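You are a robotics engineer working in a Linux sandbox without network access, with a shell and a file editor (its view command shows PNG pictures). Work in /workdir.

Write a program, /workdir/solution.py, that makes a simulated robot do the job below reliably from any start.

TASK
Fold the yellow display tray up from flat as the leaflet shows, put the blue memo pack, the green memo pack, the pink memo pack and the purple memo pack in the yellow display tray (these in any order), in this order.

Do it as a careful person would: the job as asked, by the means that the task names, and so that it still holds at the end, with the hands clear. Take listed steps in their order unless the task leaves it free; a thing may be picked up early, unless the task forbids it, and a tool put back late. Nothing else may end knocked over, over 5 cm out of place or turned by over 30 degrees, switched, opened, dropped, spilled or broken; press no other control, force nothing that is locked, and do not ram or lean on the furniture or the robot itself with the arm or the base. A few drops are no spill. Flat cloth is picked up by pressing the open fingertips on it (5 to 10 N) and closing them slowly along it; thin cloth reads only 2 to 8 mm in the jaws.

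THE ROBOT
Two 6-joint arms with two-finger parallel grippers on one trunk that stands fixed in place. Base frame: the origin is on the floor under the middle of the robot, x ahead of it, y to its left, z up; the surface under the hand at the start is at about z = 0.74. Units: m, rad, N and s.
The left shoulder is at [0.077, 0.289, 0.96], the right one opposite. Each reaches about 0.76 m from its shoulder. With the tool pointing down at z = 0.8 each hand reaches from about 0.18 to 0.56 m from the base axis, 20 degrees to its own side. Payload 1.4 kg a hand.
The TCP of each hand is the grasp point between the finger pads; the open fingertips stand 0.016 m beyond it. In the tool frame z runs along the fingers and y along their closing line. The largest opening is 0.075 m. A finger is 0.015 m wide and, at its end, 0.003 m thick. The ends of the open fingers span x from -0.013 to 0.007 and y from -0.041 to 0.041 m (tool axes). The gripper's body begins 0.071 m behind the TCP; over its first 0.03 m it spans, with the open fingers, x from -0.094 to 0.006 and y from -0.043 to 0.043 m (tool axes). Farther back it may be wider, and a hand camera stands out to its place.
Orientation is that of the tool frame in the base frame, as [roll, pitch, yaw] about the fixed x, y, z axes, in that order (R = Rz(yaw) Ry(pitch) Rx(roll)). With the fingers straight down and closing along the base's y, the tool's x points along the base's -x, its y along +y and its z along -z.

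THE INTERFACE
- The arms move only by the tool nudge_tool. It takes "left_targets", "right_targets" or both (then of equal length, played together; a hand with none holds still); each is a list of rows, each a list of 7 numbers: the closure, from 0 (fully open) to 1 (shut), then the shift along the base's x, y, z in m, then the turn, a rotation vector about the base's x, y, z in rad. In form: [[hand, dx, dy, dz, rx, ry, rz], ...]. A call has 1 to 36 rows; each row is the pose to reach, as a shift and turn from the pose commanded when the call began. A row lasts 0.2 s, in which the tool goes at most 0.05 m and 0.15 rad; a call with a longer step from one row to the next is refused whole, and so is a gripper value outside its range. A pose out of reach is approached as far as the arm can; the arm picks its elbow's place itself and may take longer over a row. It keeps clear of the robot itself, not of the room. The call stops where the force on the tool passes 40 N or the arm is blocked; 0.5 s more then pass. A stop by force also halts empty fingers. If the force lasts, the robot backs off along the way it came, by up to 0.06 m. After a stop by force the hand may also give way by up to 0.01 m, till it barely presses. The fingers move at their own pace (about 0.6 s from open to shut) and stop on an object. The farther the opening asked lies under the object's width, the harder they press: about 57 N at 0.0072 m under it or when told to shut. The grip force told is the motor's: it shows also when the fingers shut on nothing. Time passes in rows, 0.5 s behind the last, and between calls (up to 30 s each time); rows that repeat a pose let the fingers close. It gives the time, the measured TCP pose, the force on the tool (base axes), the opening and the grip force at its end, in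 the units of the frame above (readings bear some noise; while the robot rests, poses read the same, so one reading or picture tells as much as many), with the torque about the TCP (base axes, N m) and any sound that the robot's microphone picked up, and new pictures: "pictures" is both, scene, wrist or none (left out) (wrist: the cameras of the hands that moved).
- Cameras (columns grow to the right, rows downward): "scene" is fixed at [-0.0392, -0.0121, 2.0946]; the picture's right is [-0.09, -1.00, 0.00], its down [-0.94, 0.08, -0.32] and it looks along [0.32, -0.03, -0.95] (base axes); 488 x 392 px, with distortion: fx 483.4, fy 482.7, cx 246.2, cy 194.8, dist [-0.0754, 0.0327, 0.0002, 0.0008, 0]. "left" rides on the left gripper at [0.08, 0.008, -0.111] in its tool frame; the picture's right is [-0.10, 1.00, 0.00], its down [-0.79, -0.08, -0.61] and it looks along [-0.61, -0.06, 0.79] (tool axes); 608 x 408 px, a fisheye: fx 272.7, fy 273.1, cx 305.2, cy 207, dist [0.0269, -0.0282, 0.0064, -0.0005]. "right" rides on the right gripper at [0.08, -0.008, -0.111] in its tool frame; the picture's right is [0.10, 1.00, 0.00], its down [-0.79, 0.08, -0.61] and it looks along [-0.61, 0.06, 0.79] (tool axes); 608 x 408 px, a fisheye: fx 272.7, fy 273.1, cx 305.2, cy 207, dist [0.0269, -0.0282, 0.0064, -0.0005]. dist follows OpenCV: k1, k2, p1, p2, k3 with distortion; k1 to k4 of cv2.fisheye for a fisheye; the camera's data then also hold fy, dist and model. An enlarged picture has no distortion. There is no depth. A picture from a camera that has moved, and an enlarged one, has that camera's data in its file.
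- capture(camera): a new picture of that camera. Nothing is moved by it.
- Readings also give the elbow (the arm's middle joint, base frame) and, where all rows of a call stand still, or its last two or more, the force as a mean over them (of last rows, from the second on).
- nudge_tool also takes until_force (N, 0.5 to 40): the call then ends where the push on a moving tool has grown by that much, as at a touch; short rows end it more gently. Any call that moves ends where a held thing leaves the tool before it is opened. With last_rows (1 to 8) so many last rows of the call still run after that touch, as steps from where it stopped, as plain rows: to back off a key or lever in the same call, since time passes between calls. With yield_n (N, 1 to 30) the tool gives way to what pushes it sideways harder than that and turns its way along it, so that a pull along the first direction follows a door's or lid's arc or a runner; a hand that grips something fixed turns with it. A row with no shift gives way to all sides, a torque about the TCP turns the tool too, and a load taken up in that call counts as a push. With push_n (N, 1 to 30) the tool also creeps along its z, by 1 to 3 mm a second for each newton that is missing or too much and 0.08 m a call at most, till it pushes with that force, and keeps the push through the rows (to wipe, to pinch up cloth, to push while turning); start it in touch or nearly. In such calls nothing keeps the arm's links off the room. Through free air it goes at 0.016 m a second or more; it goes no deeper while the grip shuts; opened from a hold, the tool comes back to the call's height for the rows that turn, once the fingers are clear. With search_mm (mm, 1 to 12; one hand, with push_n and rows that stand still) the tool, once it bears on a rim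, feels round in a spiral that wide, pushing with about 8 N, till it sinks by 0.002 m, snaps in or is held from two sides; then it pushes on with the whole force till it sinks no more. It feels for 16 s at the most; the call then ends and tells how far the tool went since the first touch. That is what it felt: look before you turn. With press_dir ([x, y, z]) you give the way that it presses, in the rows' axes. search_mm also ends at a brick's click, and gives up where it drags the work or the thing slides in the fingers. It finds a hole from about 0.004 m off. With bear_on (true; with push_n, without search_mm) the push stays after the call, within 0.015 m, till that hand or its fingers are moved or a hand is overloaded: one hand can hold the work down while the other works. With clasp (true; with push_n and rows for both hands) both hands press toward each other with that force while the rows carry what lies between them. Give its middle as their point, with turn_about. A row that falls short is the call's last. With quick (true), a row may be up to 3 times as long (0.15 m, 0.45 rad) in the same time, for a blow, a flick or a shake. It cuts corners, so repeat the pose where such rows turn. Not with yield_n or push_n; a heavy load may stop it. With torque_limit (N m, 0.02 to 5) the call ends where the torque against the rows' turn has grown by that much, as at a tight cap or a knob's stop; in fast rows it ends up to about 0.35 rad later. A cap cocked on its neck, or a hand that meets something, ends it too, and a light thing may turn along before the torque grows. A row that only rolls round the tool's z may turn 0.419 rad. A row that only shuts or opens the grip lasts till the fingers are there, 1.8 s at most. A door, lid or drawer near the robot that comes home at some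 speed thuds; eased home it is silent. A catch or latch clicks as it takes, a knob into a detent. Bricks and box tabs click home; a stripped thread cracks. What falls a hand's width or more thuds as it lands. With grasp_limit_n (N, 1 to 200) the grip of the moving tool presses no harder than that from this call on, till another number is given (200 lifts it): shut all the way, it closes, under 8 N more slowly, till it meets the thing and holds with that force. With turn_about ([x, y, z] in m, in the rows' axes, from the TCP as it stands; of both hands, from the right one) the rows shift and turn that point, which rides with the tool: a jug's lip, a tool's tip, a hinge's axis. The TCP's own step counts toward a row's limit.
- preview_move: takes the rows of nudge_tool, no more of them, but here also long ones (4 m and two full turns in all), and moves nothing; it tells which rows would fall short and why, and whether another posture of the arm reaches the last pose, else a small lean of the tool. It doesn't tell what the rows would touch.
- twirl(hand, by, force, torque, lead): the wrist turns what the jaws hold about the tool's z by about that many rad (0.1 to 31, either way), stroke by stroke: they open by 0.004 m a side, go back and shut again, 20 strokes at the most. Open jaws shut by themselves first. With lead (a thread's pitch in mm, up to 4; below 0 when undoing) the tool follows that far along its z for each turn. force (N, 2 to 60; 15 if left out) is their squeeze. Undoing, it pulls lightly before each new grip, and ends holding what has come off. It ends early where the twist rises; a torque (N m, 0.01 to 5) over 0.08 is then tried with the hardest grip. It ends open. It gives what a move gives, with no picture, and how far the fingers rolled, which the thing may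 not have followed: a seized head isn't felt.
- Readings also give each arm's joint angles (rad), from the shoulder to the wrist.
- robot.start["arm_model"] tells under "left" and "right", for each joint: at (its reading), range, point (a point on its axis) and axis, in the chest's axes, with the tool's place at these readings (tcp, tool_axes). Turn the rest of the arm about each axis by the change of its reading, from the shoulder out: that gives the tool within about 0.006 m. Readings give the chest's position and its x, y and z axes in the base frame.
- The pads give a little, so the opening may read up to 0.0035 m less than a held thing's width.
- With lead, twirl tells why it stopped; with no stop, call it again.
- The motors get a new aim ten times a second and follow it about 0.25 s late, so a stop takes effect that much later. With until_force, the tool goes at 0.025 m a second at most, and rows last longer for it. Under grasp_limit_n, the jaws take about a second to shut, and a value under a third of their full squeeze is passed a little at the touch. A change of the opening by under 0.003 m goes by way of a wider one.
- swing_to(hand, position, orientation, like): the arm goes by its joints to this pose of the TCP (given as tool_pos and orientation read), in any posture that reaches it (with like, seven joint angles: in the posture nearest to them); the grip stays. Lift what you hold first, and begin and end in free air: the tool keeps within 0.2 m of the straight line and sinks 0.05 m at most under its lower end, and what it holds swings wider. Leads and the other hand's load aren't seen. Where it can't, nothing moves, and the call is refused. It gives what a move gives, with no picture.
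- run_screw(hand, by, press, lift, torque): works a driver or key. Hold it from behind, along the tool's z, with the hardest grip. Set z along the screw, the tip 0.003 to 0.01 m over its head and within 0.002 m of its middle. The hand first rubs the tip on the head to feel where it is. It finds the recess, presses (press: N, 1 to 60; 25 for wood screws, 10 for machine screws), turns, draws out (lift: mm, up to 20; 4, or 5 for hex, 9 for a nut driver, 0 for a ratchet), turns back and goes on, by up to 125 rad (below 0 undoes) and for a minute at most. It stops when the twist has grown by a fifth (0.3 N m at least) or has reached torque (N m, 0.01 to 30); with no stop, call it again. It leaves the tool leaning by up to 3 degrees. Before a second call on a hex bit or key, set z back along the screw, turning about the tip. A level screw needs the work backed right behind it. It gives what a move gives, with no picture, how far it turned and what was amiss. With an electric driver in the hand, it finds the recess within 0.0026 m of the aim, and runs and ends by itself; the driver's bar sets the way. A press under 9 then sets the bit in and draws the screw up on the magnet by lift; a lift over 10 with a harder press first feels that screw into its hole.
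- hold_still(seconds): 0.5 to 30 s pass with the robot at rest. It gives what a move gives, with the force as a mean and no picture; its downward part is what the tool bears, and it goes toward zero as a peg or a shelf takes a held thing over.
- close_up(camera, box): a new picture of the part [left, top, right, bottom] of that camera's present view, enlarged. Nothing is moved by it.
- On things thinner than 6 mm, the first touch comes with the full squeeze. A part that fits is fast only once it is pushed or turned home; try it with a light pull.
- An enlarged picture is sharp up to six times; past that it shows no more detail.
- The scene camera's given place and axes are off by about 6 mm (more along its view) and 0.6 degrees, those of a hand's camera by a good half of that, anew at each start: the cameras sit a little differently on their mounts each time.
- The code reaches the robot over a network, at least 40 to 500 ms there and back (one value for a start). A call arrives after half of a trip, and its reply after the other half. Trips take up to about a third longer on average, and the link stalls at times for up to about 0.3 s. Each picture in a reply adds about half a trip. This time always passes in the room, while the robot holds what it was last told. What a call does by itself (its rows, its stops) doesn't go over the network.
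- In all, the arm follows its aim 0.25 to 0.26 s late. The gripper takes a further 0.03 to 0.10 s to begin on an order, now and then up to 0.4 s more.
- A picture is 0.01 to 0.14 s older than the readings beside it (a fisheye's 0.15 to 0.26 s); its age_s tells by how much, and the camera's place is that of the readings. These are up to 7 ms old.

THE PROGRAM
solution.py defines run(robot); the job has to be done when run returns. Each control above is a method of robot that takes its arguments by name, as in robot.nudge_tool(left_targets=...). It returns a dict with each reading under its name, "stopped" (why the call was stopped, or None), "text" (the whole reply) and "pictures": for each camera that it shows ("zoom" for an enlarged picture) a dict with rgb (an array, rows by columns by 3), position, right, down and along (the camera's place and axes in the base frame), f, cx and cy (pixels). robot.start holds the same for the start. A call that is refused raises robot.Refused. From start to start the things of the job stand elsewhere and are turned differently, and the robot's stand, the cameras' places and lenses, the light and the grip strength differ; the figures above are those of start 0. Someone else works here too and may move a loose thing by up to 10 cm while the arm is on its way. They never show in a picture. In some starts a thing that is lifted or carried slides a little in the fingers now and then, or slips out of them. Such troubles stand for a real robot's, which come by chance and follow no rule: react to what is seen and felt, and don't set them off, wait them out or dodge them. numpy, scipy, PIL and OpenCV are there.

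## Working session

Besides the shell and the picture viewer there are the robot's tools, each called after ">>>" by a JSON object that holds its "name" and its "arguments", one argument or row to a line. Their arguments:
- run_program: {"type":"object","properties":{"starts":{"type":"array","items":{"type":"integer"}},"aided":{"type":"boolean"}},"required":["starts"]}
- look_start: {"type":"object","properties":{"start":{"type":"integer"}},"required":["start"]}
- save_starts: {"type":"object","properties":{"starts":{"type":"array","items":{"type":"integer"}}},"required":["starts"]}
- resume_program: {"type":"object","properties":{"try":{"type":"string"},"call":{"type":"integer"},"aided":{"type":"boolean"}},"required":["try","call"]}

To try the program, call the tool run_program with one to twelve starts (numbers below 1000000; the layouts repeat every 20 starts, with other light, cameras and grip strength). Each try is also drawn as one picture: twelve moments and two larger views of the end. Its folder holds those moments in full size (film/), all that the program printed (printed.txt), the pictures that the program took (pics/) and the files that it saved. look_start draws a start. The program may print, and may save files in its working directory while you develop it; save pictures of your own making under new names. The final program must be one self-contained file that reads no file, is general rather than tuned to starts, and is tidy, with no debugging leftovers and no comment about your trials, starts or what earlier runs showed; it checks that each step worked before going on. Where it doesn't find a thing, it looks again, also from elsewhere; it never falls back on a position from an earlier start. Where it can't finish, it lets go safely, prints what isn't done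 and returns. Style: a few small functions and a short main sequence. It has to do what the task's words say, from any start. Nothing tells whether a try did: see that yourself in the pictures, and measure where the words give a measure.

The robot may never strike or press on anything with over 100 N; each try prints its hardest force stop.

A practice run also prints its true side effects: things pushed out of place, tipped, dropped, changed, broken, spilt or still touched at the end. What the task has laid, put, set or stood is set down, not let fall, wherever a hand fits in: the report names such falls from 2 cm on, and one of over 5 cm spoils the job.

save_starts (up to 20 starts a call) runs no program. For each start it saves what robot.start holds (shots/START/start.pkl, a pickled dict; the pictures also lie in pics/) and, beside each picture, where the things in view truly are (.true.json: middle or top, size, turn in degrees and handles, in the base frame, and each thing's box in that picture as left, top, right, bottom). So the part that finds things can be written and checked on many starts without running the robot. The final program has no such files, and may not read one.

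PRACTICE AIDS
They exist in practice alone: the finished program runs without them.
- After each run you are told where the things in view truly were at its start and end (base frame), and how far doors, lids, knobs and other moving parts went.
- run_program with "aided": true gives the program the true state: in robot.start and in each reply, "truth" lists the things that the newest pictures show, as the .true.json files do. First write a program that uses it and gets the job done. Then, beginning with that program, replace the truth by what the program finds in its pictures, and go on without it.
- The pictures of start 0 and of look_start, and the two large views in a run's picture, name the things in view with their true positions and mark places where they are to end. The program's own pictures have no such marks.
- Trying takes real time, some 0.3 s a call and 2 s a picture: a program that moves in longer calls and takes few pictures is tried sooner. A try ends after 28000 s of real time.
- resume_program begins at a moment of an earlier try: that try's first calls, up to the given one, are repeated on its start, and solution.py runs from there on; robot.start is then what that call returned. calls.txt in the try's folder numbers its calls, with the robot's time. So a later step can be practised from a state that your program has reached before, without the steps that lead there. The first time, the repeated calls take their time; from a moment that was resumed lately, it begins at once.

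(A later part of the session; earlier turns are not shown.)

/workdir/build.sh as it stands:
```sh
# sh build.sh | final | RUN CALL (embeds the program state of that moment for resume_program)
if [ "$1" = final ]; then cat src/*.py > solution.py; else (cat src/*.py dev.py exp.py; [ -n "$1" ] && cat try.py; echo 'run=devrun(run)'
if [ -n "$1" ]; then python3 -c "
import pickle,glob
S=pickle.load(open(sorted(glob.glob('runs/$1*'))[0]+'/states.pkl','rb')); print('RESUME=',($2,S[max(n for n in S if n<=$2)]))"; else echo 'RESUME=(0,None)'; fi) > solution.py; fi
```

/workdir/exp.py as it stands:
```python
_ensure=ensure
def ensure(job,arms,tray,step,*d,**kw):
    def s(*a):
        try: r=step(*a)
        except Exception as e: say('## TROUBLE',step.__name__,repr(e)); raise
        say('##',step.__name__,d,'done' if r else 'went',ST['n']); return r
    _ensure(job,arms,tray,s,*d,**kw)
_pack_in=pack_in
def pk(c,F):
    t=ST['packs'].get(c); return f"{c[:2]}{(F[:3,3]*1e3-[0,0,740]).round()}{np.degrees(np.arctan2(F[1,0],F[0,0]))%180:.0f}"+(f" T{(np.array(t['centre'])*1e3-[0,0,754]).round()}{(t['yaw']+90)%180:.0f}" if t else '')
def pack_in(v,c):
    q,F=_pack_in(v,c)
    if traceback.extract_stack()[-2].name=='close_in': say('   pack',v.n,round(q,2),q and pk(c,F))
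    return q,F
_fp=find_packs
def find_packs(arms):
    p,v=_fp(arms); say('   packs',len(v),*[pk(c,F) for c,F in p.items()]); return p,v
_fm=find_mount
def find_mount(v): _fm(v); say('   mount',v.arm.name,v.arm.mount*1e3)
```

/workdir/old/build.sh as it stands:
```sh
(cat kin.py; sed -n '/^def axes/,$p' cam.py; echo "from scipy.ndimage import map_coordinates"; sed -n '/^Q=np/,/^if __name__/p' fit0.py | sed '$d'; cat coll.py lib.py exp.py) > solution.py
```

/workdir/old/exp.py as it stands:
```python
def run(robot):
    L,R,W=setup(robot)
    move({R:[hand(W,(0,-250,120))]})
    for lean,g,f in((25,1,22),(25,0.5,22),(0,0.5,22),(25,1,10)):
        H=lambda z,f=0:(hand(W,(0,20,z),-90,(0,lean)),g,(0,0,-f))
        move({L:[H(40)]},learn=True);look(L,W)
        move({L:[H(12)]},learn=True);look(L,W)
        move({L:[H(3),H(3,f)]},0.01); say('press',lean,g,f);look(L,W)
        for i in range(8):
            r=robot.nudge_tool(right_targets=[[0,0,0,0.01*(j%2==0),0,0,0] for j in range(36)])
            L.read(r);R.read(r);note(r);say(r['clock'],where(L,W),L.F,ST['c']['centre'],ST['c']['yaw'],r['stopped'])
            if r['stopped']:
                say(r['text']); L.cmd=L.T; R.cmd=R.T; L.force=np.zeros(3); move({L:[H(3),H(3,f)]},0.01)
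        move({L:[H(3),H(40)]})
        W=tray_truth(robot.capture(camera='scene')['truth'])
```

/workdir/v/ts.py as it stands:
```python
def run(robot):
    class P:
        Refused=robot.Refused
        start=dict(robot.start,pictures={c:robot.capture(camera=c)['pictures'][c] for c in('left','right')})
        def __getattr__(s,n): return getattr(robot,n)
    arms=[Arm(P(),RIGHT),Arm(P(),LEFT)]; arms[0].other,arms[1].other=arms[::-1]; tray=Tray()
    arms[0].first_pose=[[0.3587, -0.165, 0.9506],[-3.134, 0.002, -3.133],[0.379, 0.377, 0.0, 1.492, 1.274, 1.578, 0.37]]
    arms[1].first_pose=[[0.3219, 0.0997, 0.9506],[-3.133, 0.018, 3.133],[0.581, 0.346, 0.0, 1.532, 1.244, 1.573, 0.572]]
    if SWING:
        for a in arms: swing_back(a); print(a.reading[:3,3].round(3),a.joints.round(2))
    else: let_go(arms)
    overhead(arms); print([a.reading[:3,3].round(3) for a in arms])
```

```bash
cd /workdir && (cat src/*.py v/ts.py; echo SWING=1) > solution.py && cat src/3_tray.py
```

```text
# ---------------------------------------------------------------- pictures

FINGER_OUTLINE = mm((4.6, 8.2, -8), (4.6, 3.3, 18.6), (4.6, 1.3, 18.6), (-3.2, -0.4, 15), (-22, -0.8, -10))


class View:
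    """A new picture from an arm's camera."""

    def __init__(self, arm):
        self.arm, self.lens = arm, arm.robot.capture(camera=arm.name)['pictures'][arm.name]
        arm.joints = arm.inverse(camera_frame(self.lens) @ np.linalg.inv(arm.camera), arm.joints)
        self.joints, self.in_tool = arm.joints, pose(arm.mount) @ arm.camera
        self.rgb = np.asarray(self.lens['rgb'], np.float32)

    def camera(self, offset=None):
        return self.arm.forward(self.joints + (self.arm.offset if offset is None else offset))[0] @ self.in_tool

    def pixels(self, points, camera=None):
        """Where points of the base frame appear through the fisheye lens."""
        local = apply(np.linalg.inv(self.camera() if camera is None else camera), points)
        angle = np.arctan2(np.linalg.norm(local[..., :2], axis=-1), local[..., 2])
        radius = angle * np.polyval(np.r_[self.lens['dist'][::-1], 1], np.minimum(angle, 1.6) ** 2)
        focal, middle = [self.lens['f'], self.lens['fy']], [self.lens['cx'], self.lens['cy']]
        return unit(local[..., :2]) * radius[..., None] * focal + middle

    def spot(self, pixel, height):
        """The point at a height over the table that appears at this pixel."""
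        bearing, camera = (pixel - [self.lens['cx'], self.lens['cy']]) / self.lens['f'], self.camera()
        ray = camera[:3, :3] @ rot([-bearing[1], bearing[0], 0]) @ UP
        return camera[:3, 3] + ray * (TABLE + height - camera[2, 3]) / min(ray[2], -0.01)

    def colours(self, pixels):
        """Red, green and blue at these pixels; black outside the picture."""
        return [map_coordinates(self.rgb[..., c], [pixels[..., 1], pixels[..., 0]], order=1) for c in range(3)]


def is_card(red, green, blue):
    return (red - blue > 0.35 * (red + blue + 20)) & (red > green) & (green > 0.55 * red)


def is_table(red, green, blue):
    return green - red > 0.08 * (green + red + 10)


def is_ground(red, green, blue):
    """Table, floor or paper: what shows behind the tray, unlike the dark hands in front of it."""
    return is_table(red, green, blue) | (red + blue > 160) & (blue > 0.7 * red)


def filled(shape, outlines):
    """A mask of the pixels within any of the outlines."""
    mask = np.zeros(shape[:2], np.uint8)
    for outline in outlines:
        cv2.fillPoly(mask, [(outline * 16).round().astype(np.int32)], 1, shift=4)
    return mask


def total(weights, outlines):
    mask = filled(weights.shape, outlines)
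    return cv2.mean(weights, mask)[0] * cv2.countNonZero(mask)


def climb(score, state, steps):
    """Goes from a state to the nearest peak of score, in ever smaller steps."""
    best = score(state)
    for scale in (1, 1 / 2, 1 / 4, 1 / 8, 1 / 16):
        while True:
            trials = state + np.vstack([np.diag(steps), -np.diag(steps)]) * scale
            scores = [score(trial) for trial in trials]
            if max(scores) <= best:
                break
            state, best = trials[np.argmax(scores)], max(scores)
    return state


def find_mount(view):
    """Finds the camera's true place on the hand from where the grey fingers stand out against the card."""
    def contrast(mount, gap=1.5):
        pixels = view.pixels(edges - mount, arm.camera)
        outward = gap * unit(pixels[:, :, -1:] - pixels[:, :, :1])[..., ::-1] * (1, -1)
        red, _, blue = view.colours(np.array([pixels + outward, pixels - outward]))
        outside, inside = np.sqrt(np.abs(red - blue) + 20)
        return np.mean(outside - inside)

    arm = view.arm
    edge = np.linspace(FINGER_OUTLINE[:-1], FINGER_OUTLINE[1:], 9, axis=1)[:, 1:-1] + mm(0, arm.width / 2, 0)
    edges = np.array([edge * (1, -1, 1), edge[:, ::-1]])
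    guesses = sorted(np.mgrid[-20:21:4, -12:13:3, -24:25:4].reshape(3, -1).T / 1000, key=lambda at: -contrast(at, 4))
    mount = max((climb(contrast, guess, mm(2, 2, 2)) for guess in guesses[:8]), key=contrast)
    expect(contrast(mount) > 1.5, 'the fingers do not show against it')
    arm.mount = mount


# ---------------------------------------------------------------- the tray

THICK = 3
WALL_HINGE, WALL_EDGE, EAR_HINGE, END_HINGE = 99, 147.5, 115.5, 118
FLAP = ('outer', 'top', 'inner')

Panel = namedtuple('Panel', 'parent hinge axis outline')


def blank_panels():
    """The panels of the flat blank by name. Each outline ends where its hinge begins."""
    def panel(parent, hinge, outline, signs):
        outline = np.c_[mm(*outline) * signs, np.full(len(outline), THICK / 2000)]
        hinge = np.r_[mm(*hinge) * signs, THICK / 2000]
        return Panel(parent, hinge, unit(np.cross(hinge, UP)), outline)

    def both_halves(half):
        return half + [(-u, v) for u, v in half[::-1]]

    wall = [(WALL_HINGE, EAR_HINGE), (WALL_EDGE, EAR_HINGE), (WALL_EDGE, -EAR_HINGE), (WALL_HINGE, -EAR_HINGE)]
    ear = [(145, EAR_HINGE), (140.6, 186.5), (130, 210.2), (106.7, 210.2), (102.7, 206.4), (102.7, EAR_HINGE)]
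    inner = [(96.4, 174), (93.7, 219.6), (70, 219.6), (68, 223), (38, 223), (36, 219.6)]
    panels = {'floor': panel(None, (0, 0), both_halves([(WALL_HINGE, -END_HINGE), (WALL_HINGE, END_HINGE)]), 1)}
    for a in (-1, 1):
        panels['wall', a] = panel('floor', (WALL_HINGE, 0), wall, (a, 1))
        for b in (-1, 1):
            panels['ear', a, b] = panel(('wall', a), (0, EAR_HINGE), ear, (a, b))
        panels['outer', a] = panel('floor', (0, END_HINGE), both_halves([(101, END_HINGE), (101, 166)]), (1, a))
        panels['top', a] = panel(('outer', a), (0, 166), both_halves([(96.7, 166), (96.7, 174)]), (1, a))
        panels['inner', a] = panel(('top', a), (0, 174), both_halves(inner), (1, a))
    return panels


def usual_shapes():
    """For each wall, ear and end flap, the angles at which it is likely to stand."""
    flaps = [(0, 0, 0), (22, 0, 0), (46, 0, 0), (40, 25, 0), (50, 57, 0), (50, 52, 38), (50, 30, 60), (90, 90, 90)]
    for a in (-1, 1):
        yield [{('wall', a): angle} for angle in (0, 12, 24, 40, 56, 70, 85)]
        yield from ([{('ear', a, b): angle} for angle in (-15, 0, 20, 45, 83)] for b in (-1, 1))
        yield [{(part, a): angle for part, angle in zip(FLAP, angles)} for angles in flaps]


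def rim_points(panel):
    """Points round a panel's outline and the directions that point out of it."""
    corners, points, outward = panel.outline, [], []
    sense = np.sign(np.cross(corners, np.roll(corners, -1, 0))[:, 2].sum())
    for a, b in zip(corners, np.roll(corners, -1, 0)):
        count = max(1, int(np.linalg.norm(b - a) / 0.005))
        points += [a + (b - a) * s for s in (np.arange(count) + 0.5) / count]
        outward += [sense * unit(np.cross(b - a, UP))] * count
    return np.array(points), np.array(outward)


PANELS = blank_panels()
HINGES = list(PANELS)[1:]
SHAPES = list(usual_shapes())
RIM, RIM_OUT = (np.vstack(part) for part in zip(*map(rim_points, PANELS.values())))
RIM_PANEL = np.concatenate([[i] * len(rim_points(panel)[0]) for i, panel in enumerate(PANELS.values())])


def panel_frames(place, angles):
    """For each panel, the frame that takes it from the flat blank to where it is."""
    frames = {'floor': on_table(*place)}
    for name, angle in zip(HINGES, angles):
        panel = PANELS[name]
        frames[name] = frames[panel.parent] @ about(panel.hinge, panel.axis * np.radians(angle))
    return np.array(list(frames.values()))


def placed(frames, points):
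    return np.einsum('nij,nj->ni', frames[:, :3, :3], points) + frames[:, :3, 3]


def by_panel(pixels):
    return np.split(pixels, np.flatnonzero(np.diff(RIM_PANEL)) + 1)


def silhouette(view, frames):
    """The rim points that should stand out against the ground: their panels, places, pixels and normals."""
    frames, camera = frames[RIM_PANEL], view.camera()
    sight = np.einsum('nij,ni->nj', frames[:, :3, :3], unit(camera[:3, 3] - placed(frames, RIM)))
    cut_shows = (sight * RIM_OUT).sum(1) > 0.6
    points = RIM + np.outer(np.sign(sight[:, 2]) * np.where(cut_shows, -1, 1), UP) * THICK / 2000
    pixels, out, along = (view.pixels(placed(frames, points + shift / 1000), camera)
                          for shift in (0, RIM_OUT, np.cross(UP, RIM_OUT)))
    normals = unit((along - pixels)[:, ::-1] * [1, -1])
    normals *= np.sign((normals * (out - pixels)).sum(1))[:, None]
    covered = filled(view.rgb.shape, by_panel(pixels))
    free = map_coordinates(covered, (pixels + 3 * normals).T[::-1], order=0, cval=1) == 0
    free &= np.abs(sight[:, 2]) > 0.1
    return RIM_PANEL[free], points[free], pixels[free], normals[free]


def card_edges(view, pixels, normals, reach):
    """Looks along each normal for the step from card to ground. Tells where it is found, and at which pixel."""
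    offsets = np.arange(-reach - 4, reach + 4.1, 0.5)
    colours = view.colours(pixels[:, None] + offsets[:, None] * normals[:, None])
    card, ground, yellow = is_card(*colours), is_ground(*colours), colours[0] - colours[2]
    drop = yellow[:, 6:-10] - yellow[:, 10:-6]
    score = np.where(card[:, 2:-14] & (ground[:, 16:] | ground[:, 12:-4]), drop / (colours[0][:, 2:-14] + 20), 0)
    row, best = np.arange(len(pixels)), (score * (1 - 0.5 * np.abs(offsets[8:-8]) / reach)).argmax(1)
    best = best.clip(1, drop.shape[1] - 2)
    before, peak, after = (drop[row, best + k] for k in (-1, 0, 1))
    fine = np.clip(0.5 * (before - after) / (before - 2 * peak + after - 1e-6), -1, 1)
    return score[row, best] > 0.15, pixels + (offsets[8:-8][best] + fine / 2)[:, None] * normals


def robust_step(misfit, state, prior, spread, scale):
    """One Gauss-Newton step on misfit(state), deaf to outliers and held to the prior."""
    errors = misfit(state)
    slopes = np.array([(misfit(state + step) - errors) * 1000 for step in np.diag(spread) / 1000]).T
    step = np.zeros(len(state))
    for width in (4, 2, 1, 1, 1):
        weighted = slopes.T / (1 + ((errors + slopes @ step) / scale / width) ** 2) / (1 + scale) ** 2
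        step = -np.linalg.solve(weighted @ slopes + np.eye(len(state)), weighted @ errors + (state - prior) / spread)
    return state + step * spread


class Tray:
    """Where the tray lies (x, y, turn) and how far each hinge is folded, in degrees."""

    def __init__(self):
        self.place = np.array([0.35, 0, 0])
        self.home = np.array([0.36, 0, 0])        # where both hands reach all of it
        self.angles = dict.fromkeys(HINGES, 0.0)
        self.locked = set()                       # the ends whose tabs have clicked
        self.laid = {}                            # for each pack in it, whether it was set down there

    def frame(self):
        return on_table(*self.place)

    def local(self, point):
        """Where a point of the base frame is on the tray."""
        return 1000 * apply(np.linalg.inv(self.frame()), point)

    def shows_in(self, view):
        """Whether the view has card within the tray's outline and none round it."""
        pixels, normals = silhouette(view, panel_frames(self.place, self.angles.values()))[2:]
        wrong = is_table(*view.colours(pixels - 8 * normals)) | is_card(*view.colours(pixels + 8 * normals))
        return wrong.mean() < 0.3

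    def find(self, views, folds):
        """Searches for the place and, among the folds, the angles at which the tray covers most card and least else."""
        pictures = [np.moveaxis(view.rgb, 2, 0) for view in views]
        weights = [np.float32(np.select([is_card(*rgb), is_ground(*rgb)], [1, -1], -0.15)) for rgb in pictures]

        def cover(place, angles):
            rim = placed(panel_frames(place, angles.values())[RIM_PANEL], RIM)
            surprise = sum(abs(angles[name] - before[1][name]) for name in HINGES)
            return sum(total(w, by_panel(view.pixels(rim))) for view, w in zip(views, weights)) - 8 * surprise

        def shift():
            self.place = climb(lambda place: cover(place, self.angles), self.place, [0.04, 0.04, 0.16])

        def refold():
            for shapes in folds:
                best = max((self.angles | shape for shape in shapes), key=lambda angles: cover(self.place, angles))
                if cover(self.place, best) > cover(self.place, self.angles) + 150:
                    self.angles = best

        before, guesses = (self.place, self.angles), []
        for order in ((refold, shift, refold), (shift, refold, shift)):
            self.place, self.angles = before
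            for improve in order:
                improve()
            guesses.append((self.place, self.angles))
        self.place, self.angles = max(guesses, key=lambda guess: cover(*guess))
        self.fit(views)
        refold()
        self.choose(views, [{('wall', wall): angle} for wall in (FRONT, BACK) for angle in (20, 50)
                            if folds and self.angles['wall', wall] < angle - 10])

    def choose(self, views, doubts):
        """Fits the tray as it is thought to be, unless it fits clearly better with one of the other angles."""
        def match(doubt):
            self.place, self.angles = place, angles | doubt
            for view, offset in zip(views, offsets):
                view.arm.offset = offset
            self.fit(views)
            return (np.abs(self.fit(views)) < 1).mean() - 0.02 * len(doubt)

        place, angles, offsets = self.place, self.angles, [view.arm.offset for view in views]
        match(max([{}] + doubts, key=match) if doubts else {})

    def fit(self, views, reaches=(24, 16, 10, 6, 3, 3)):
        """Fits the tray's place, its angles and the arms' offsets to its outline in the views."""
        count = len(HINGES)
        prior = state = np.concatenate([self.place, list(self.angles.values())] + [v.arm.offset for v in views])
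        spread = np.r_[0.006, 0.006, 0.03, [4 if abs(angle) > 3 else 0.2 for angle in self.angles.values()],
                       [0.01, 0.01, 0.01, 0.02, 0.02, 0.02] * len(views)]
        for reach in reaches:
            marks = []
            for view in views:
                panels, points, pixels, normals = silhouette(view, panel_frames(self.place, self.angles.values()))
                found, edges = card_edges(view, pixels, normals, reach)
                marks.append((view, panels[found], points[found], edges[found], normals[found]))

            def misfit(state):
                frames, offsets = panel_frames(state[:3], state[3:3 + count]), state[3 + count:].reshape(-1, 6)
                return np.concatenate([
                    ((view.pixels(placed(frames[panels], points), view.camera(offset)) - edges) * normals).sum(1)
                    for (view, panels, points, edges, normals), offset in zip(marks, offsets)])

            state = robust_step(misfit, state, prior, spread, reach / 6)
            state[3:3 + count] = state[3:3 + count].clip(max=91)
            self.place, self.angles = state[:3], dict(zip(HINGES, state[3:3 + count]))
            for view, offset in zip(views, state[3 + count:].reshape(-1, 6)):
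                view.arm.offset = offset
        return misfit(state)
```

```bash
cd /workdir && cat src/5_fold.py src/6_packs.py
```

```text
# ---------------------------------------------------------------- folding

def look(arm, tray):
    """Makes sure that the tray is where it was, and finds the hand's true place over it."""
    view = View(arm)
    tray.fit([view])
    expect(tray.shows_in(view), 'the tray is not where it was')


def overhead(arms, shift=0):
    """Views down on the tray, by one hand from the front and by the other from the back."""
    posts = {LEFT: ((315, -170, 170), 60), RIGHT: ((455, -170, 165), 105)}
    move({arm: [above(arm.key), arm.at(on_table(0, shift, 0), *posts[arm.side], (-5, -5))] for arm in arms})
    return [View(arm) for arm in arms]


def survey(arms, tray):
    """Finds how the tray lies and how far it is folded."""
    for arm in arms:
        arm.offset = arm.overhead_offset
    tray.find(overhead(arms), SHAPES)


def above(key, height=130):
    """The key above another one, at this height at least and clear of the robot's trunk."""
    x, y, z = key.frame[:3, 3]
    return Key(pose([max(x, 0.23), y, max(z, TABLE + height / 1000)], key.frame[:3, :3]), key.opening, np.zeros(3))


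def tips(arm, tray):
    """Where the fingertips are on the tray."""
    return tray.local(apply(arm.frame(), mm(0, 0, TIP)))


def work(arm, keys, step, squeeze=None):
    """Moves a hand while the other one, which holds the tray down, pushes against it."""
    hold = arm.other.hold or arm.other.key
    braces = [hold._replace(force=hold.force - key.force.clip(-9, 9) * [0.8, 0.8, key.force[2] > 0]) for key in keys]
    move({arm: keys, arm.other: braces}, step, squeeze)


def let_go(arms):
    """Puts a held pack back, eases off, opens the fingers and lifts the hands, last the one that holds the tray."""
    for arm in arms:
        off_the_robot = pose(mm(12 if arm.frame()[0, 3] < 0.25 else 0, 0, 0))
        arm.key = Key(off_the_robot @ arm.frame(), arm.commanded.opening, np.zeros(3))
    for arm in sorted(arms, key=lambda arm: bool(arm.hold)):
        source, arm.source, arm.hold = arm.source, None, None
        if source and arm.width > 45:
            move({arm: [above(arm.key), above(source), source._replace(force=-4 * UP)]}, 12)
        opened = Key(arm.key.frame, min(2 * arm.width + 18, WIDEST), np.zeros(3))
        work(arm, [arm.key] * 2 + [opened] * 3 + [above(opened, 100)], 12, 200)


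def slide_blank(arms, tray):
    """Presses on both ends of the blank and slides it to its home, pulling harder where a hand lags."""
    def key(arm, place, height, press=0):
        u = np.clip(360 - 1000 * apply(tray.frame(), mm(0, arm.side * 192, 0))[0], -70, 60)
        return arm.at(on_table(*place), (u, -192, height), 60, (-10, -8), 0, (0, 0, -press))

    def pulling(arm, keys):
        lag = (keys[-1].frame - arm.frame())[:3, 3] * [1, 1, 0]
        return [k._replace(force=arm.key.force + unit(lag) * min(4, 300 * np.linalg.norm(lag))) for k in keys]

    move({arm: [key(arm, tray.place, 40)] for arm in arms})
    for arm in arms:
        look(arm, tray)
    move({arm: [key(arm, tray.place, 3), key(arm, tray.place, 3, 10)] for arm in arms}, 8)
    for places in (np.linspace(tray.place, tray.home, 5), [tray.home], [tray.home]):
        move({arm: pulling(arm, [key(arm, place, 3) for place in places]) for arm in arms}, 8)
    tray.place = tray.home


def hold_floor(arm, tray):
    """Presses the tray's floor on the table."""
    def key(height, press=0):
        return arm.at(tray.frame(), (0, -45, height), 0, (0, -33), 0, (0, 0, -press))

    move({arm: [key(110), key(40)]})
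    look(arm, tray)
    move({arm: [key(3), key(3, 20)]}, 10)
    arm.key = arm.hold = arm.key._replace(frame=arm.frame())


def lift_wall(arm, tray, wall):
    """Pinches a flat ear across its width and turns it, and the wall with it, off the table."""
    def key(angle, height=0, opening=58, press=0):
        frame = tray.frame() @ about(PANELS['wall', wall].hinge, PANELS['wall', wall].axis * np.radians(angle))
        return arm.at(frame, (wall * 123.5, -185, height), 90, (0, -5), opening, (0, 0, -press))

    top = 50 if wall == FRONT else 60
    move({arm: [key(0, 100), key(0, 35)]})
    look(arm, tray)
    move({arm: [key(0, 12)]}, 10)
    look(arm, tray)
    move({arm: [key(0, 1), key(0, -2, press=7)]}, 5)
    level = max(-2, tips(arm, tray)[2] - 4)
    move({arm: [key(0, level, opening, 7) for opening in np.arange(54.5, 30, -3.5)]}, 5, 30)
    expect(33 < grip(arm, 0, 30) < 41, 'the ear is not between the fingers')
    move({arm: [key(angle, opening=0) for angle in np.linspace(0, top, 10)]}, 8)
    expect(arm.width > 30, 'the ear slipped')
    grip(arm, 50)
    move({arm: [key(top - 5, 15, 50), key(20, 50, 50)]}, 12)
    tray.angles['wall', wall] = 0.55 * (top - 12)


def crank(arm, key, angle, stop, push, most):
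    """Takes the hand along an arc, key(angle, push), a little at a time, pushing harder where it lags."""
    angles = np.arange(angle - 10, stop + 10)
    arc = np.array([key(a, 0).frame[:3, 3] for a in angles])
    for _ in range(20):
        before, aim = angle, min(angle + 14, stop + 6)
        work(arm, [key(aim, push)], 8)
        angle = angles[np.linalg.norm(arc - arm.frame()[:3, 3], axis=1).argmin()]
        if angle >= stop or push == most and angle < before + 4:
            break
        push = np.clip(push + 0.12 * (aim - angle), 0, most)
    return angle


def bend_wall(arm, tray, wall):
    """Pushes a lifted wall as far over as it goes, since its crease springs back."""
    def key(u, z, push=(0, 0)):
        force = (wall * push[0], 0, push[1])
        return arm.at(tray.frame(), (wall * u, -40, z), 90, (wall * 2, -28), WIDEST, force, -wall)

    def on_edge(angle, push):
        (cos, sin), preload = cos_sin(angle), np.interp(angle, [25, 55, 90], [min(push, 3), -1, 0])
        overlap = np.interp(angle, [45, 80], [14, 9]) * np.array(cos_sin(max(88, angle)))
        u, z = (WALL_HINGE + 48.5 * cos, 2 + 48.5 * sin) - overlap
        return key(u, z, (-push * sin - preload * cos, push * cos - preload * sin))

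    move({arm: [key(156, 75), key(156, 40)]}, 15)
    look(arm, tray)
    start = tray.angles['wall', wall]
    work(arm, [key(154, 7), on_edge(start, 0), on_edge(start, 3)], 7)
    angle = crank(arm, on_edge, start, 132, 6, 10)
    if angle > 125:
        work(arm, [on_edge(150, 16 if start < 60 else 22)] * 8 + [on_edge(150, 0), on_edge(125, 0)], 10)
        tray.angles.update({('ear', wall, end): -12 for end in (RIGHT, LEFT)})
    work(arm, [on_edge(95, 0), key(115, 60), key(115, 100)], 10)
    tray.angles['wall', wall] = 85 if angle > 125 else 56


def hold_wall(arm, tray, wall, lean=0):
    """Grips a wall, upright or leaning out, sets the tray at its home by it and holds it down."""
    def key(u, height, opening, frame=None, press=0):
        frame = tray.frame() if frame is None else frame
        return arm.at(frame, (wall * (u + lean / 4), -62, height), 90, (wall * lean, -24), opening, (0, 0, -press))

    def middle():
        return WALL_HINGE + 33 * cos_sin(tray.angles['wall', wall])[0]

    move({arm: [key(middle(), 100, 50), key(middle(), 60, 50)]})
    look(arm, tray)
    move({arm: [key(middle(), 14, 50), key(middle(), 14, 20), key(WALL_HINGE, 17, 0)]}, 6, 200)
    expect(grip(arm, 0) > 0.5, 'the wall is not between the fingers')
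    move({arm: [key(WALL_HINGE, 18, 0, on_table(*tray.home)), key(WALL_HINGE, 17, 0, on_table(*tray.home), 10)]}, 8)
    arm.hold = arm.key
    tray.place = tray.home + (arm.frame() - arm.key.frame)[:3, 3] * [1, 1, 0]
    tray.angles['wall', wall] = 88 - lean


def fold_ear(arm, tray, wall):
    """Sweeps an ear round its upright hinge and far over."""
    def key(angle, height=24, push=0):
        cos, sin = cos_sin(angle)
        place = (wall * (WALL_HINGE - 55 * sin + 7 * cos), -EAR_HINGE - 55 * cos - 7 * sin, height)
        yaw, force = np.clip(wall * (90 - angle), -55, 90), (-wall * push * cos, push * sin, 0)
        lean = np.interp(angle, [-50, -15], [15, 0]), np.interp(angle, [90, 150], [-8, -22])
        return arm.at(tray.frame(), place, yaw, lean if wall == FRONT else (0, -8), 0, force)

    start = tray.angles['ear', wall, arm.side] - 22
    move({arm: [key(start, 100), key(start, 70)]})
    look(arm, tray)
    move({arm: [key(angle) for angle in np.linspace(start, 150, 12)] + [key(152, push=2)] * 5}, 12)
    move({arm: [key(125), key(110, 100)]}, 15)
    tray.angles['ear', wall, arm.side] = 82


def raise_flap(arm, tray, wall):
    """Gets a finger under an end flap, while the other hand tips the tray by its wall, and bends the flap up."""
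    def key(radius, angle=0, height=0, push=0):
        cos, sin = cos_sin(angle)
        place = (wall * 50, -END_HINGE - radius * cos, radius * sin + height)
        return arm.at(tray.frame(), place, 0, (0, angle / 4 - 42), 40, (0, push * sin, push * cos), -1)

    helper = arm.other
    tipped = Key(pose(UP * 0.03) @ helper.hold.frame, 0, np.zeros(3))
    move({arm: [key(118, height=110), key(118, height=35)]})
    look(arm, tray)
    move({arm: [key(118, height=7)], helper: [tipped]}, 8)
    move({arm: [key(90, height=7), key(88, 14)]}, 6)
    work(arm, [key(max(88, 83 + angle / 9), angle, push=1 + angle / 40) for angle in range(20, 101, 10)], 8)
    work(arm, [key(92, angle) for angle in (80, 60, 40)] + [key(125, 35), key(125, 35, 50)], 12)
    tray.angles['outer', arm.side] = 48


def at_end(arm, tray, inward, z, opening, push=(0, 0), lean=0, pad=0):
    """The key for the middle of an end wall, with the fingers closing across it."""
    return arm.at(tray.frame(), (0, inward - END_HINGE, z), 0, (0, -lean), opening, (0, *push), pad)


def roll_flap(arm, tray):
    """Pushes a raised flap upright and rolls it over the ears with one fingertip, while the other one backs it."""
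    def on_face(angle, push=1, back=0, height=0):
        outer = np.interp(angle, [start, start + 105 - bent[0]], [bent[0], 90])
        top = min(angle - max(bent[2], min(angle - outer, 26) / 2), outer + 98)
        out, z = np.array(cos_sin(np.array([outer, top, angle, angle - 90]))) @ [48, 7, 34, 1.5]
        opening, lean = np.interp(angle, [160, 190, 230], [62, 54, 40]), np.interp(angle, [140, 230], [25, 0])
        cos, sin = cos_sin(min(angle, 180))
        return at_end(arm, tray, -out - back, z + 1.5 + height, opening, (3 * push * sin, 4 * push * cos), lean, 1)

    bent = [tray.angles[part, arm.side] for part in FLAP]
    start, arm.clicks = sum(bent), 0
    move({arm: [above(on_face(start, 0, 25), 140), on_face(start, 0, 25)]}, 15)
    work(arm, [on_face(angle) for angle in np.linspace(start, 225, 14)], 6)
    work(arm, [at_end(arm, tray, 14, 20, 32, (0, -5)), at_end(arm, tray, 10, 16, 24, (0, -4))], 4)
    expect(arm.width < 30, 'the flap did not roll over')


def lock_flap(arm, tray):
    """Squeezes the rolled flap, rocks it in a loose grip till its tabs drop in their slots, and presses them home."""
    def key(inward, z, opening, press=0, lean=0):
        return at_end(arm, tray, inward, z, opening, (0, -press), lean)

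    work(arm, [key(12, 10, 29, 5)] * 4 + [key(4, 9, 0, -2)] * 4, 5, 200)
    expect(5 < arm.width < 12, 'the inner wall did not close')
    tray.angles.update({(part, arm.side): 90 for part in FLAP})
    middle = END_HINGE - abs(tips(arm, tray)[1])
    work(arm, [key(middle, 8, 0, 4, lean) for lean in (0, 0, 0, 0, -2, -4, -6, -6, -4, -2, 0)], 5, 1)
    work(arm, [key(middle, 12, 18), key(middle, 20, 36), key(middle, 66, 36), key(middle, 66, 6)], 8, 200)
    for count, inward in enumerate(middle + np.array([1, -1.5, 4, 7, -4, 10]), 1):
        move({arm: [above(arm.key, 78), key(inward, 62, 6), key(inward, 40, 6)]}, 6)
        if tips(arm, tray)[2] > 44.5:
            move({arm: [key(inward, 50, 6, 35)] * 4}, 6)
        if arm.clicks and count >= 4:
            break
    expect(arm.clicks, 'the tabs did not click')
    tray.locked.add(arm.side)


# ---------------------------------------------------------------- the packs

PACK = mm(85, 56, 27)
BAND = 0.015
GRASP, CARRY = 8, 78        # heights of the fingertips
LOOKOUTS = [((290, -320, 250), 0, -3), ((410, -360, 250), 0, -20), ((460, -280, 240), 0, -35),
            ((350, -170, 220), 60, -5), ((380, -450, 250), -30, -15)]
COVERS = {'blue': lambda red, blue: (blue > 0.25) & (red < 0.38),
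          'green': lambda red, blue: (blue < -0.18) & (red < 0.1),
          'pink': lambda red, blue: (blue > 0.12) & (red > 0.68 + 0.8 * blue),
          'purple': lambda red, blue: (blue > 0.22) & (red > 0.47) & (red < 0.5 + 0.8 * blue)}


def tints(view):
    """How much redder and how much bluer than the table each pixel is, as logarithms."""
    rgb = np.moveaxis(cv2.GaussianBlur(view.rgb, (0, 0), 0.8), 2, 0)
    logs = np.log((rgb[::2] + 3) / (rgb[1] + 3))
    return logs - np.median(logs[:, is_table(*rgb)], axis=1)[:, None, None]


def pack_outlines(view, frame, camera):
    """How a pack, its white band and the two ends of its cover appear, and its surroundings."""
    def face(start, end, z=PACK[2], margin=0):
        side = PACK[1] / 2 + margin
        corners = np.array([(start, -side, z), (end, -side, z), (end, side, z), (start, side, z)])
        points = np.linspace(corners, np.roll(corners, -1, 0), 2, endpoint=False, axis=1).reshape(-1, 3)
        return np.float32(view.pixels(apply(frame, points), camera))

    def box(margin):
        return cv2.convexHull(np.vstack([face(-half - margin, half + margin, z, margin) for z in (0, PACK[2])]))

    half = PACK[0] / 2
    return box(0), face(-BAND, BAND), face(-half, -BAND), face(BAND, half), box(0.012)


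def pack_in(view, colour):
    """How surely a view shows the pack of this colour (above 0 if it does), and the pack's frame."""
    red, blue = tints(view)
    cover, camera = np.float32(COVERS[colour](red, blue) & (view.rgb.max(2) > 30)), view.camera()
    ground = np.float32((red < 0.27) & (np.abs(blue) < 0.18) | (red > 0.3) & (blue < -0.45))
    others = sum(test(red, blue) for name, test in COVERS.items() if name != colour)
    solid = np.float32(0.4 + 0.6 * cover - 1.4 * (ground + others))

    def frame(state):
        middle = np.r_[state[:2], TABLE]
        return pose(middle + unit(camera[:3, 3] - middle) * state[3], rot(UP * state[2]))

    def score(state):
        box, band, *ends, _ = pack_outlines(view, frame(state), camera)
        return (total(solid, [box]) + total(cover, ends) - total(cover, [band])) * (1 - (state[3] / 0.12) ** 2)

    def verdict(state):
        masks = [filled(cover.shape, [outline]) for outline in pack_outlines(view, frame(state), camera)]
        band, *ends = (cv2.mean(cover, mask)[0] for mask in masks[1:4])
        within, around = cv2.mean(ground, masks[0])[0], cv2.mean(ground, masks[4] - masks[0])[0]
        likely = max(ends) > 0.4 and band < 0.3 and within < 0.16 + 0.2 * min(ends) and around > 0.55
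        return likely * (sum(ends) + around), frame(state)

    _, _, sizes, middles = cv2.connectedComponentsWithStats(np.uint8(cover))
    found = [(0, None)]
    for blob in 1 + np.argsort(-sizes[1:, 4])[:3]:
        spot = view.spot(middles[blob], PACK[2])[:2]
        if sizes[blob, 4] > 30 and np.linalg.norm(spot) < 1:
            guesses = [np.r_[spot + 0.028 * np.array(cos_sin(turn)), np.radians(turn), 0] for turn in range(0, 360, 15)]
            found.append(verdict(climb(score, max(guesses, key=score), [0.008, 0.008, 0.2, 0.02])))
    return max(found, key=lambda pair: pair[0])


def find_packs(arms):
    """Looks over the table from several places. Gives the packs' frames by colour, and the views."""
    views, best = [], dict.fromkeys(COVERS, (0, None))
    for place, yaw, lean in LOOKOUTS:
        move({arm: [above(arm.key), arm.at(BASE, place, yaw, (lean, 0))] for arm in arms}, 40)
        views += [View(arm) for arm in arms]
        for colour in COVERS:
            best[colour] = max([best[colour]] + [pack_in(view, colour) for view in views[-2:]], key=lambda p: p[0])
        if len(views) > 2 and all(sure > 2 for sure, _ in best.values()):
            break
    return {colour: frame for colour, (sure, frame) in best.items() if sure}, views


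def arm_for(arms, frame):
    return min(arms, key=lambda arm: reach(arm, frame[:3, 3])[0])


def reach(arm, point):
    """Distance and bearing (degrees, inward) of a point from the arm's shoulder."""
    ahead, left = (point - arm.points[0])[:2]
    return np.hypot(ahead, left), np.degrees(np.arctan2(-arm.side * left, ahead))


def in_the_way(point, tray, margin=0):
    """Whether a pack here is where the blank will slide or where the hands will work on it."""
    def within(place, size):
        return (np.abs(apply(np.linalg.inv(on_table(*place)), point)[:2]) < mm(*size) + margin).all()

    return within(tray.home, (195, 330)) or any(within(at, (190, 275)) for at in np.linspace(tray.place, tray.home, 4))


def in_tray(frame, tray, margin=0):
    return (np.abs(tray.local(frame[:3, 3])[:2]) < np.array([85, 95]) + margin).all()


def obstacles(tray, packs, colour):
    """Points of the tray and of the packs of the other colours."""
    outline = np.array([(a, b, 0) for a in np.linspace(-0.5, 0.5, 5) for b in (-0.5, 0, 0.5)]) * PACK
    rim = placed(panel_frames(tray.place, tray.angles.values())[RIM_PANEL], RIM)[::4]
    return np.vstack([rim] + [apply(frame, outline) for name, frame in packs.items() if name != colour])


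def graspable(arm, tray, packs, colour):
    """Whether a hand that points straight down reaches a pack, however it is turned, and has room beside it."""
    frame = packs[colour]
    crowded = (np.abs(apply(np.linalg.inv(frame), obstacles(tray, packs, colour))[:, :2]) < mm(25, 52)).all(1).any()
    return frame[0, 3] > 0.295 and reach(arm, frame[:3, 3])[0] < 0.455 and not crowded


def free_spot(arm, tray, packs, colour, views):
    """The nearest bare and handy spot of the table to which a pack can slide without pushing anything."""
    start, things = np.r_[packs[colour][:2, 3], TABLE], obstacles(tray, packs, colour)
    ring = np.array([mm(*cos_sin(angle), 0) * radius for angle in range(0, 360, 20) for radius in (35, 70)])

    def cost(spot):
        gaps = np.linalg.norm((np.linspace(start, spot, 12)[:, None] - things)[..., :2], axis=2).min(1)
        bare = np.any([is_table(*view.colours(view.pixels(spot + ring))) for view in views], axis=0)
        bare |= np.linalg.norm(spot + ring - start, axis=1) < 0.055
        crowding = np.maximum(0.06 - gaps, 0).sum() + max(0.085 - gaps[-1], 0)
        return np.linalg.norm(spot - start) + 6 * crowding + 3 * np.mean(~bare)

    grid = [np.array([x, arm.side * y, TABLE]) for x in np.arange(0.33, 0.5, 0.02) for y in np.arange(0.3, 0.56, 0.02)]
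    return min((spot for spot in grid if reach(arm, spot)[0] < 0.425 and not in_the_way(spot, tray, 0.025)), key=cost)


def close_in(arm, packs, colour, key):
    """Brings the hand over a pack by key(frame, height), looking till the pack lies right under it."""
    for height in (110, 60, 75, 60, 90):
        before = packs[colour]
        move({arm: [key(before, height)]})
        sure, frame = pack_in(View(arm), colour)
        if sure:
            packs[colour] = frame
            if height < 100 and np.linalg.norm((frame - before)[:2, 3]) < 0.015:
                return frame
        elif height > 100:
            break
    raise Trouble(f'the {colour} pack is not where it was')


def slide_pack(arm, packs, colour, spot):
    """Presses on a pack and slides it to a spot. The hand leans to reach far out, or in under the robot's trunk."""
    def key(frame, height, force=(0, 0, 0)):
        distance, bearing = reach(arm, frame[:3, 3])
        under = np.interp(frame[0, 3], [0.15, 0.29], [1, 0])
        lean = np.interp(distance, [0.45, 0.76], [0, -60]) * np.array(cos_sin(bearing)) + (45 * under, 0)
        key = arm.at(pose(frame[:3, 3]), (under * (height - 20), 0, height), min(80, bearing + 100), lean, 20)
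        return key._replace(force=np.array(force))

    start = close_in(arm, packs, colour, key)
    path = [pose(point) for point in np.linspace(start[:3, 3], spot, 5)]
    force = 3 * unit(spot - start[:3, 3]) - 6 * UP
    move({arm: [key(start, 27), key(start, 27, -6 * UP)] + [key(frame, 27, force) for frame in path]}, 10)


def push_in(arm, tray, frame):
    """Sweeps over an end wall, so that a pack that leans on it from inside comes to lie flat."""
    u = np.clip(tray.local(frame[:3, 3])[0], -50, 50)
    keys = [arm.at(tray.frame(), (u, v, z), 90, (0, -20), 30) for v, z in ((-165, 120), (-165, 55), (-86, 55))]
    move({arm: keys[:1]})
    look(arm, tray)
    move({arm: keys}, 8)


def pick_pack(arm, packs, colour):
    """Takes a pack across its width and lifts it."""
    def key(frame, height, opening=WIDEST):
        turn, easy = np.degrees(np.arctan2(-arm.side * frame[1, 0], frame[0, 0])), reach(arm, frame[:3, 3])[1] + 15
        yaws.append(yaws[-1] + (turn - yaws[-1] + 90) % 180 - 90 if yaws else easy + (turn - easy + 90) % 180 - 90)
        return arm.at(pose(frame[:3, 3]), (0, 0, height), yaws[-1], (0, 0), opening)

    yaws = []
    move({arm: [above(arm.key), beside(arm, WIDEST)]}, 40)
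    frame = close_in(arm, packs, colour, key)
    move({arm: [key(frame, 40), key(frame, GRASP)]}, 8)
    expect(strides(arm.frame(), arm.key.frame, 0.014, 1) < 1, 'the fingers did not get round the pack')
    expect(50 < grip(arm, 0, 40) < 62, f'the {colour} pack is not between the fingers')
    arm.source = arm.key
    move({arm: [key(frame, CARRY, 0)]}, 12)
    expect(arm.width > 45, 'the pack slipped out')


def beside(arm, opening):
    """The key by way of which a hand goes between the tray and its side of the table."""
    return arm.at(BASE, (370, -260, CARRY + 10), 20, (0, 0), opening)


def free_corner(arm, tray, packs, colour):
    """The corner of the tray with most room for a pack, rather at the arm's own end and at the back."""
    def room(corner):
        point = apply(tray.frame(), mm(corner[0], -arm.side * corner[1], 0))
        return min([0.068] + [np.linalg.norm(packs[name][:2, 3] - point[:2]) for name in packs if name != colour])

    return max([(41, -47), (-41, -47), (41, 53), (-41, 53)], key=room)


def lay_pack(arm, tray, packs, colour):
    """Carries the held pack to a corner of the tray and sets it down there."""
    def key(height, opening=0, press=0):
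        return arm.at(tray.frame(), (*corner, height), 90, (0, 0), opening, (0, 0, -press))

    corner = free_corner(arm, tray, packs, colour)
    move({arm: [beside(arm, 0), key(CARRY)]}, 20)
    expect(arm.width > 45, 'the pack slipped out')
    look(arm, tray)
    move({arm: [key(CARRY), key(GRASP + 12), key(GRASP + THICK, press=5)]}, 8)
    arm.source, tray.laid[colour] = None, True
    move({arm: [key(GRASP + THICK), key(GRASP + THICK, 66)] + [key(GRASP + THICK, 66)] * 3 + [key(70, 66)]}, 10)
```

>>> {"name": "resume_program", "arguments": {
  "try": "076_start319",
  "call": 69
}}

```text
start 319: the program ran to its end; ended at 181 s after 7 calls; force stops 0; side effects: none; picture: runs/079_start319/film.png
truly, at the start (base frame, m): yellow display tray middle [0.382, -0.085, 0.741], turned -86.0 degrees; blue memo pack middle [0.282, 0.224, 0.754], turned 19.0 degrees; yellow display tray inside top [0.386, -0.085, 0.743], turned -86.0 degrees; green memo pack middle [0.382, 0.372, 0.754], turned 137.0 degrees; pink memo pack middle [0.294, -0.392, 0.754], turned -37.0 degrees; purple memo pack middle [0.451, -0.398, 0.754], turned 109.0 degrees; yellow display tray left front ear middle [0.249, 0.066, 0.741], turned to 0.0 degrees (shut 90.0, open 0.0); yellow display tray left outer wall middle [0.372, 0.057, 0.741], turned to 0.0 degrees (shut 90.0, open 0.0); yellow display tray left wall top middle [0.37, 0.084, 0.741], turned to 0.0 degrees (shut 90.0, open 0.0); yellow display tray left inner wall middle [0.368, 0.111, 0.741], turned to 0.0 degrees (shut 90.0, open 0.0); yellow display tray right outer wall middle [0.392, -0.227, 0.741], turned to 0.0 degrees (shut 90.0, open 0.0); yellow display tray right front ear middle [0.272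, -0.253, 0.741], turned to 0.0 degrees (shut 90.0, open 0.0); yellow display tray right wall top middle [0.394, -0.255, 0.741], turned to 0.0 degrees (shut 90.0, open 0.0); yellow display tray right inner wall middle [0.396, -0.282, 0.741], turned to 0.0 degrees (shut 90.0, open 0.0); yellow display tray front wall middle [0.259, -0.094, 0.741], turned to 0.0 degrees (shut 90.0, open 0.0); yellow display tray right back ear middle [0.515, -0.236, 0.741], turned to 0.0 degrees (shut 90.0, open 0.0)
truly, at the end (base frame, m): yellow display tray middle [0.384, -0.007, 0.741], turned -89.0 degrees; blue memo pack middle [0.327, 0.499, 0.754], turned 33.0 degrees; yellow display tray inside top [0.388, -0.007, 0.743], turned -89.0 degrees; green memo pack middle [0.415, 0.396, 0.754], turned 104.0 degrees; pink memo pack middle [0.294, -0.392, 0.754], turned -37.0 degrees; purple memo pack middle [0.451, -0.398, 0.754], turned 109.0 degrees; yellow display tray left front ear middle [0.26, 0.151, 0.743], turned to 0.2 degrees (shut 90.0, open 0.0); yellow display tray right back ear middle [0.509, -0.165, 0.742], turned to 0.0 degrees (shut 90.0, open 0.0); yellow display tray left inner wall middle [0.381, 0.19, 0.742], turned to 0.1 degrees (shut 90.0, open 0.0); yellow display tray right wall top middle [0.387, -0.177, 0.742], turned to -0.4 degrees (shut 90.0, open 0.0); yellow display tray right outer wall middle [0.387, -0.149, 0.742], turned to 0.1 degrees (shut 90.0, open 0.0); yellow display tray left wall top middle [0.382, 0.163, 0.742], turned to -0.1 degrees (shut 90.0, open 0.0); yellow display tray right inner wall middle [0.388, -0.204, 0.742], turned to 0.3 degrees (shut 90.0, open 0.0); yellow display tray left outer wall middle [0.382, 0.135, 0.742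], turned to 0.5 degrees (shut 90.0, open 0.0); yellow display tray back wall middle [0.507, -0.005, 0.742], turned to 0.1 degrees (shut 90.0, open 0.0); yellow display tray right front ear middle [0.265, -0.169, 0.743], turned to -0.2 degrees (shut 90.0, open 0.0)
truly, parts that move: yellow display tray left front ear turns from 90 (shut) to 0 (open) degrees: 0 at the start, 0 to 0.2 on the way, 0.2 at the end; yellow display tray left outer wall turns from 90 (shut) to 0 (open) degrees: 0 at the start, 0 to 0.5 on the way, 0.5 at the end; yellow display tray left wall top turns from 90 (shut) to 0 (open) degrees: 0 at the start, -0.1 to 0 on the way, -0.1 at the end; yellow display tray left inner wall turns from 90 (shut) to 0 (open) degrees: 0 at the start, 0 to 0.1 on the way, 0.1 at the end; yellow display tray right outer wall turns from 90 (shut) to 0 (open) degrees: 0 at the start, 0 to 0.1 on the way, 0.1 at the end; yellow display tray right front ear turns from 90 (shut) to 0 (open) degrees: 0 at the start, -0.2 to 0 on the way, -0.2 at the end; yellow display tray right wall top turns from 90 (shut) to 0 (open) degrees: 0 at the start, -0.4 to 0 on the way, -0.4 at the end; yellow display tray right inner wall turns from 90 (shut) to 0 (open) degrees: 0 at the start, 0 to 0.3 on the way, 0.3 at the end
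[ 0.35  -0.169  0.945] [0.37 0.39 1.5  1.3  1.55 0.29]
[0.33  0.084 0.949] [0.58 0.34 1.54 1.17 1.52 0.55]
[array([ 0.46 , -0.164,  0.93 ]), array([0.307, 0.186, 0.927])]
```

```bash
cd /workdir && sh build.sh final && python3 -m py_compile solution.py && awk 'length>120' solution.py; cp solution.py old/solution080.py; cp -r src old/src080; wc -l solution.py; python3 -m pyflakes solution.py 2>/dev/null; grep -n "print\|open(" solution.py
```

```text
1175 solution.py
1175:        print('Not done, nor what comes after it:', trouble)
```

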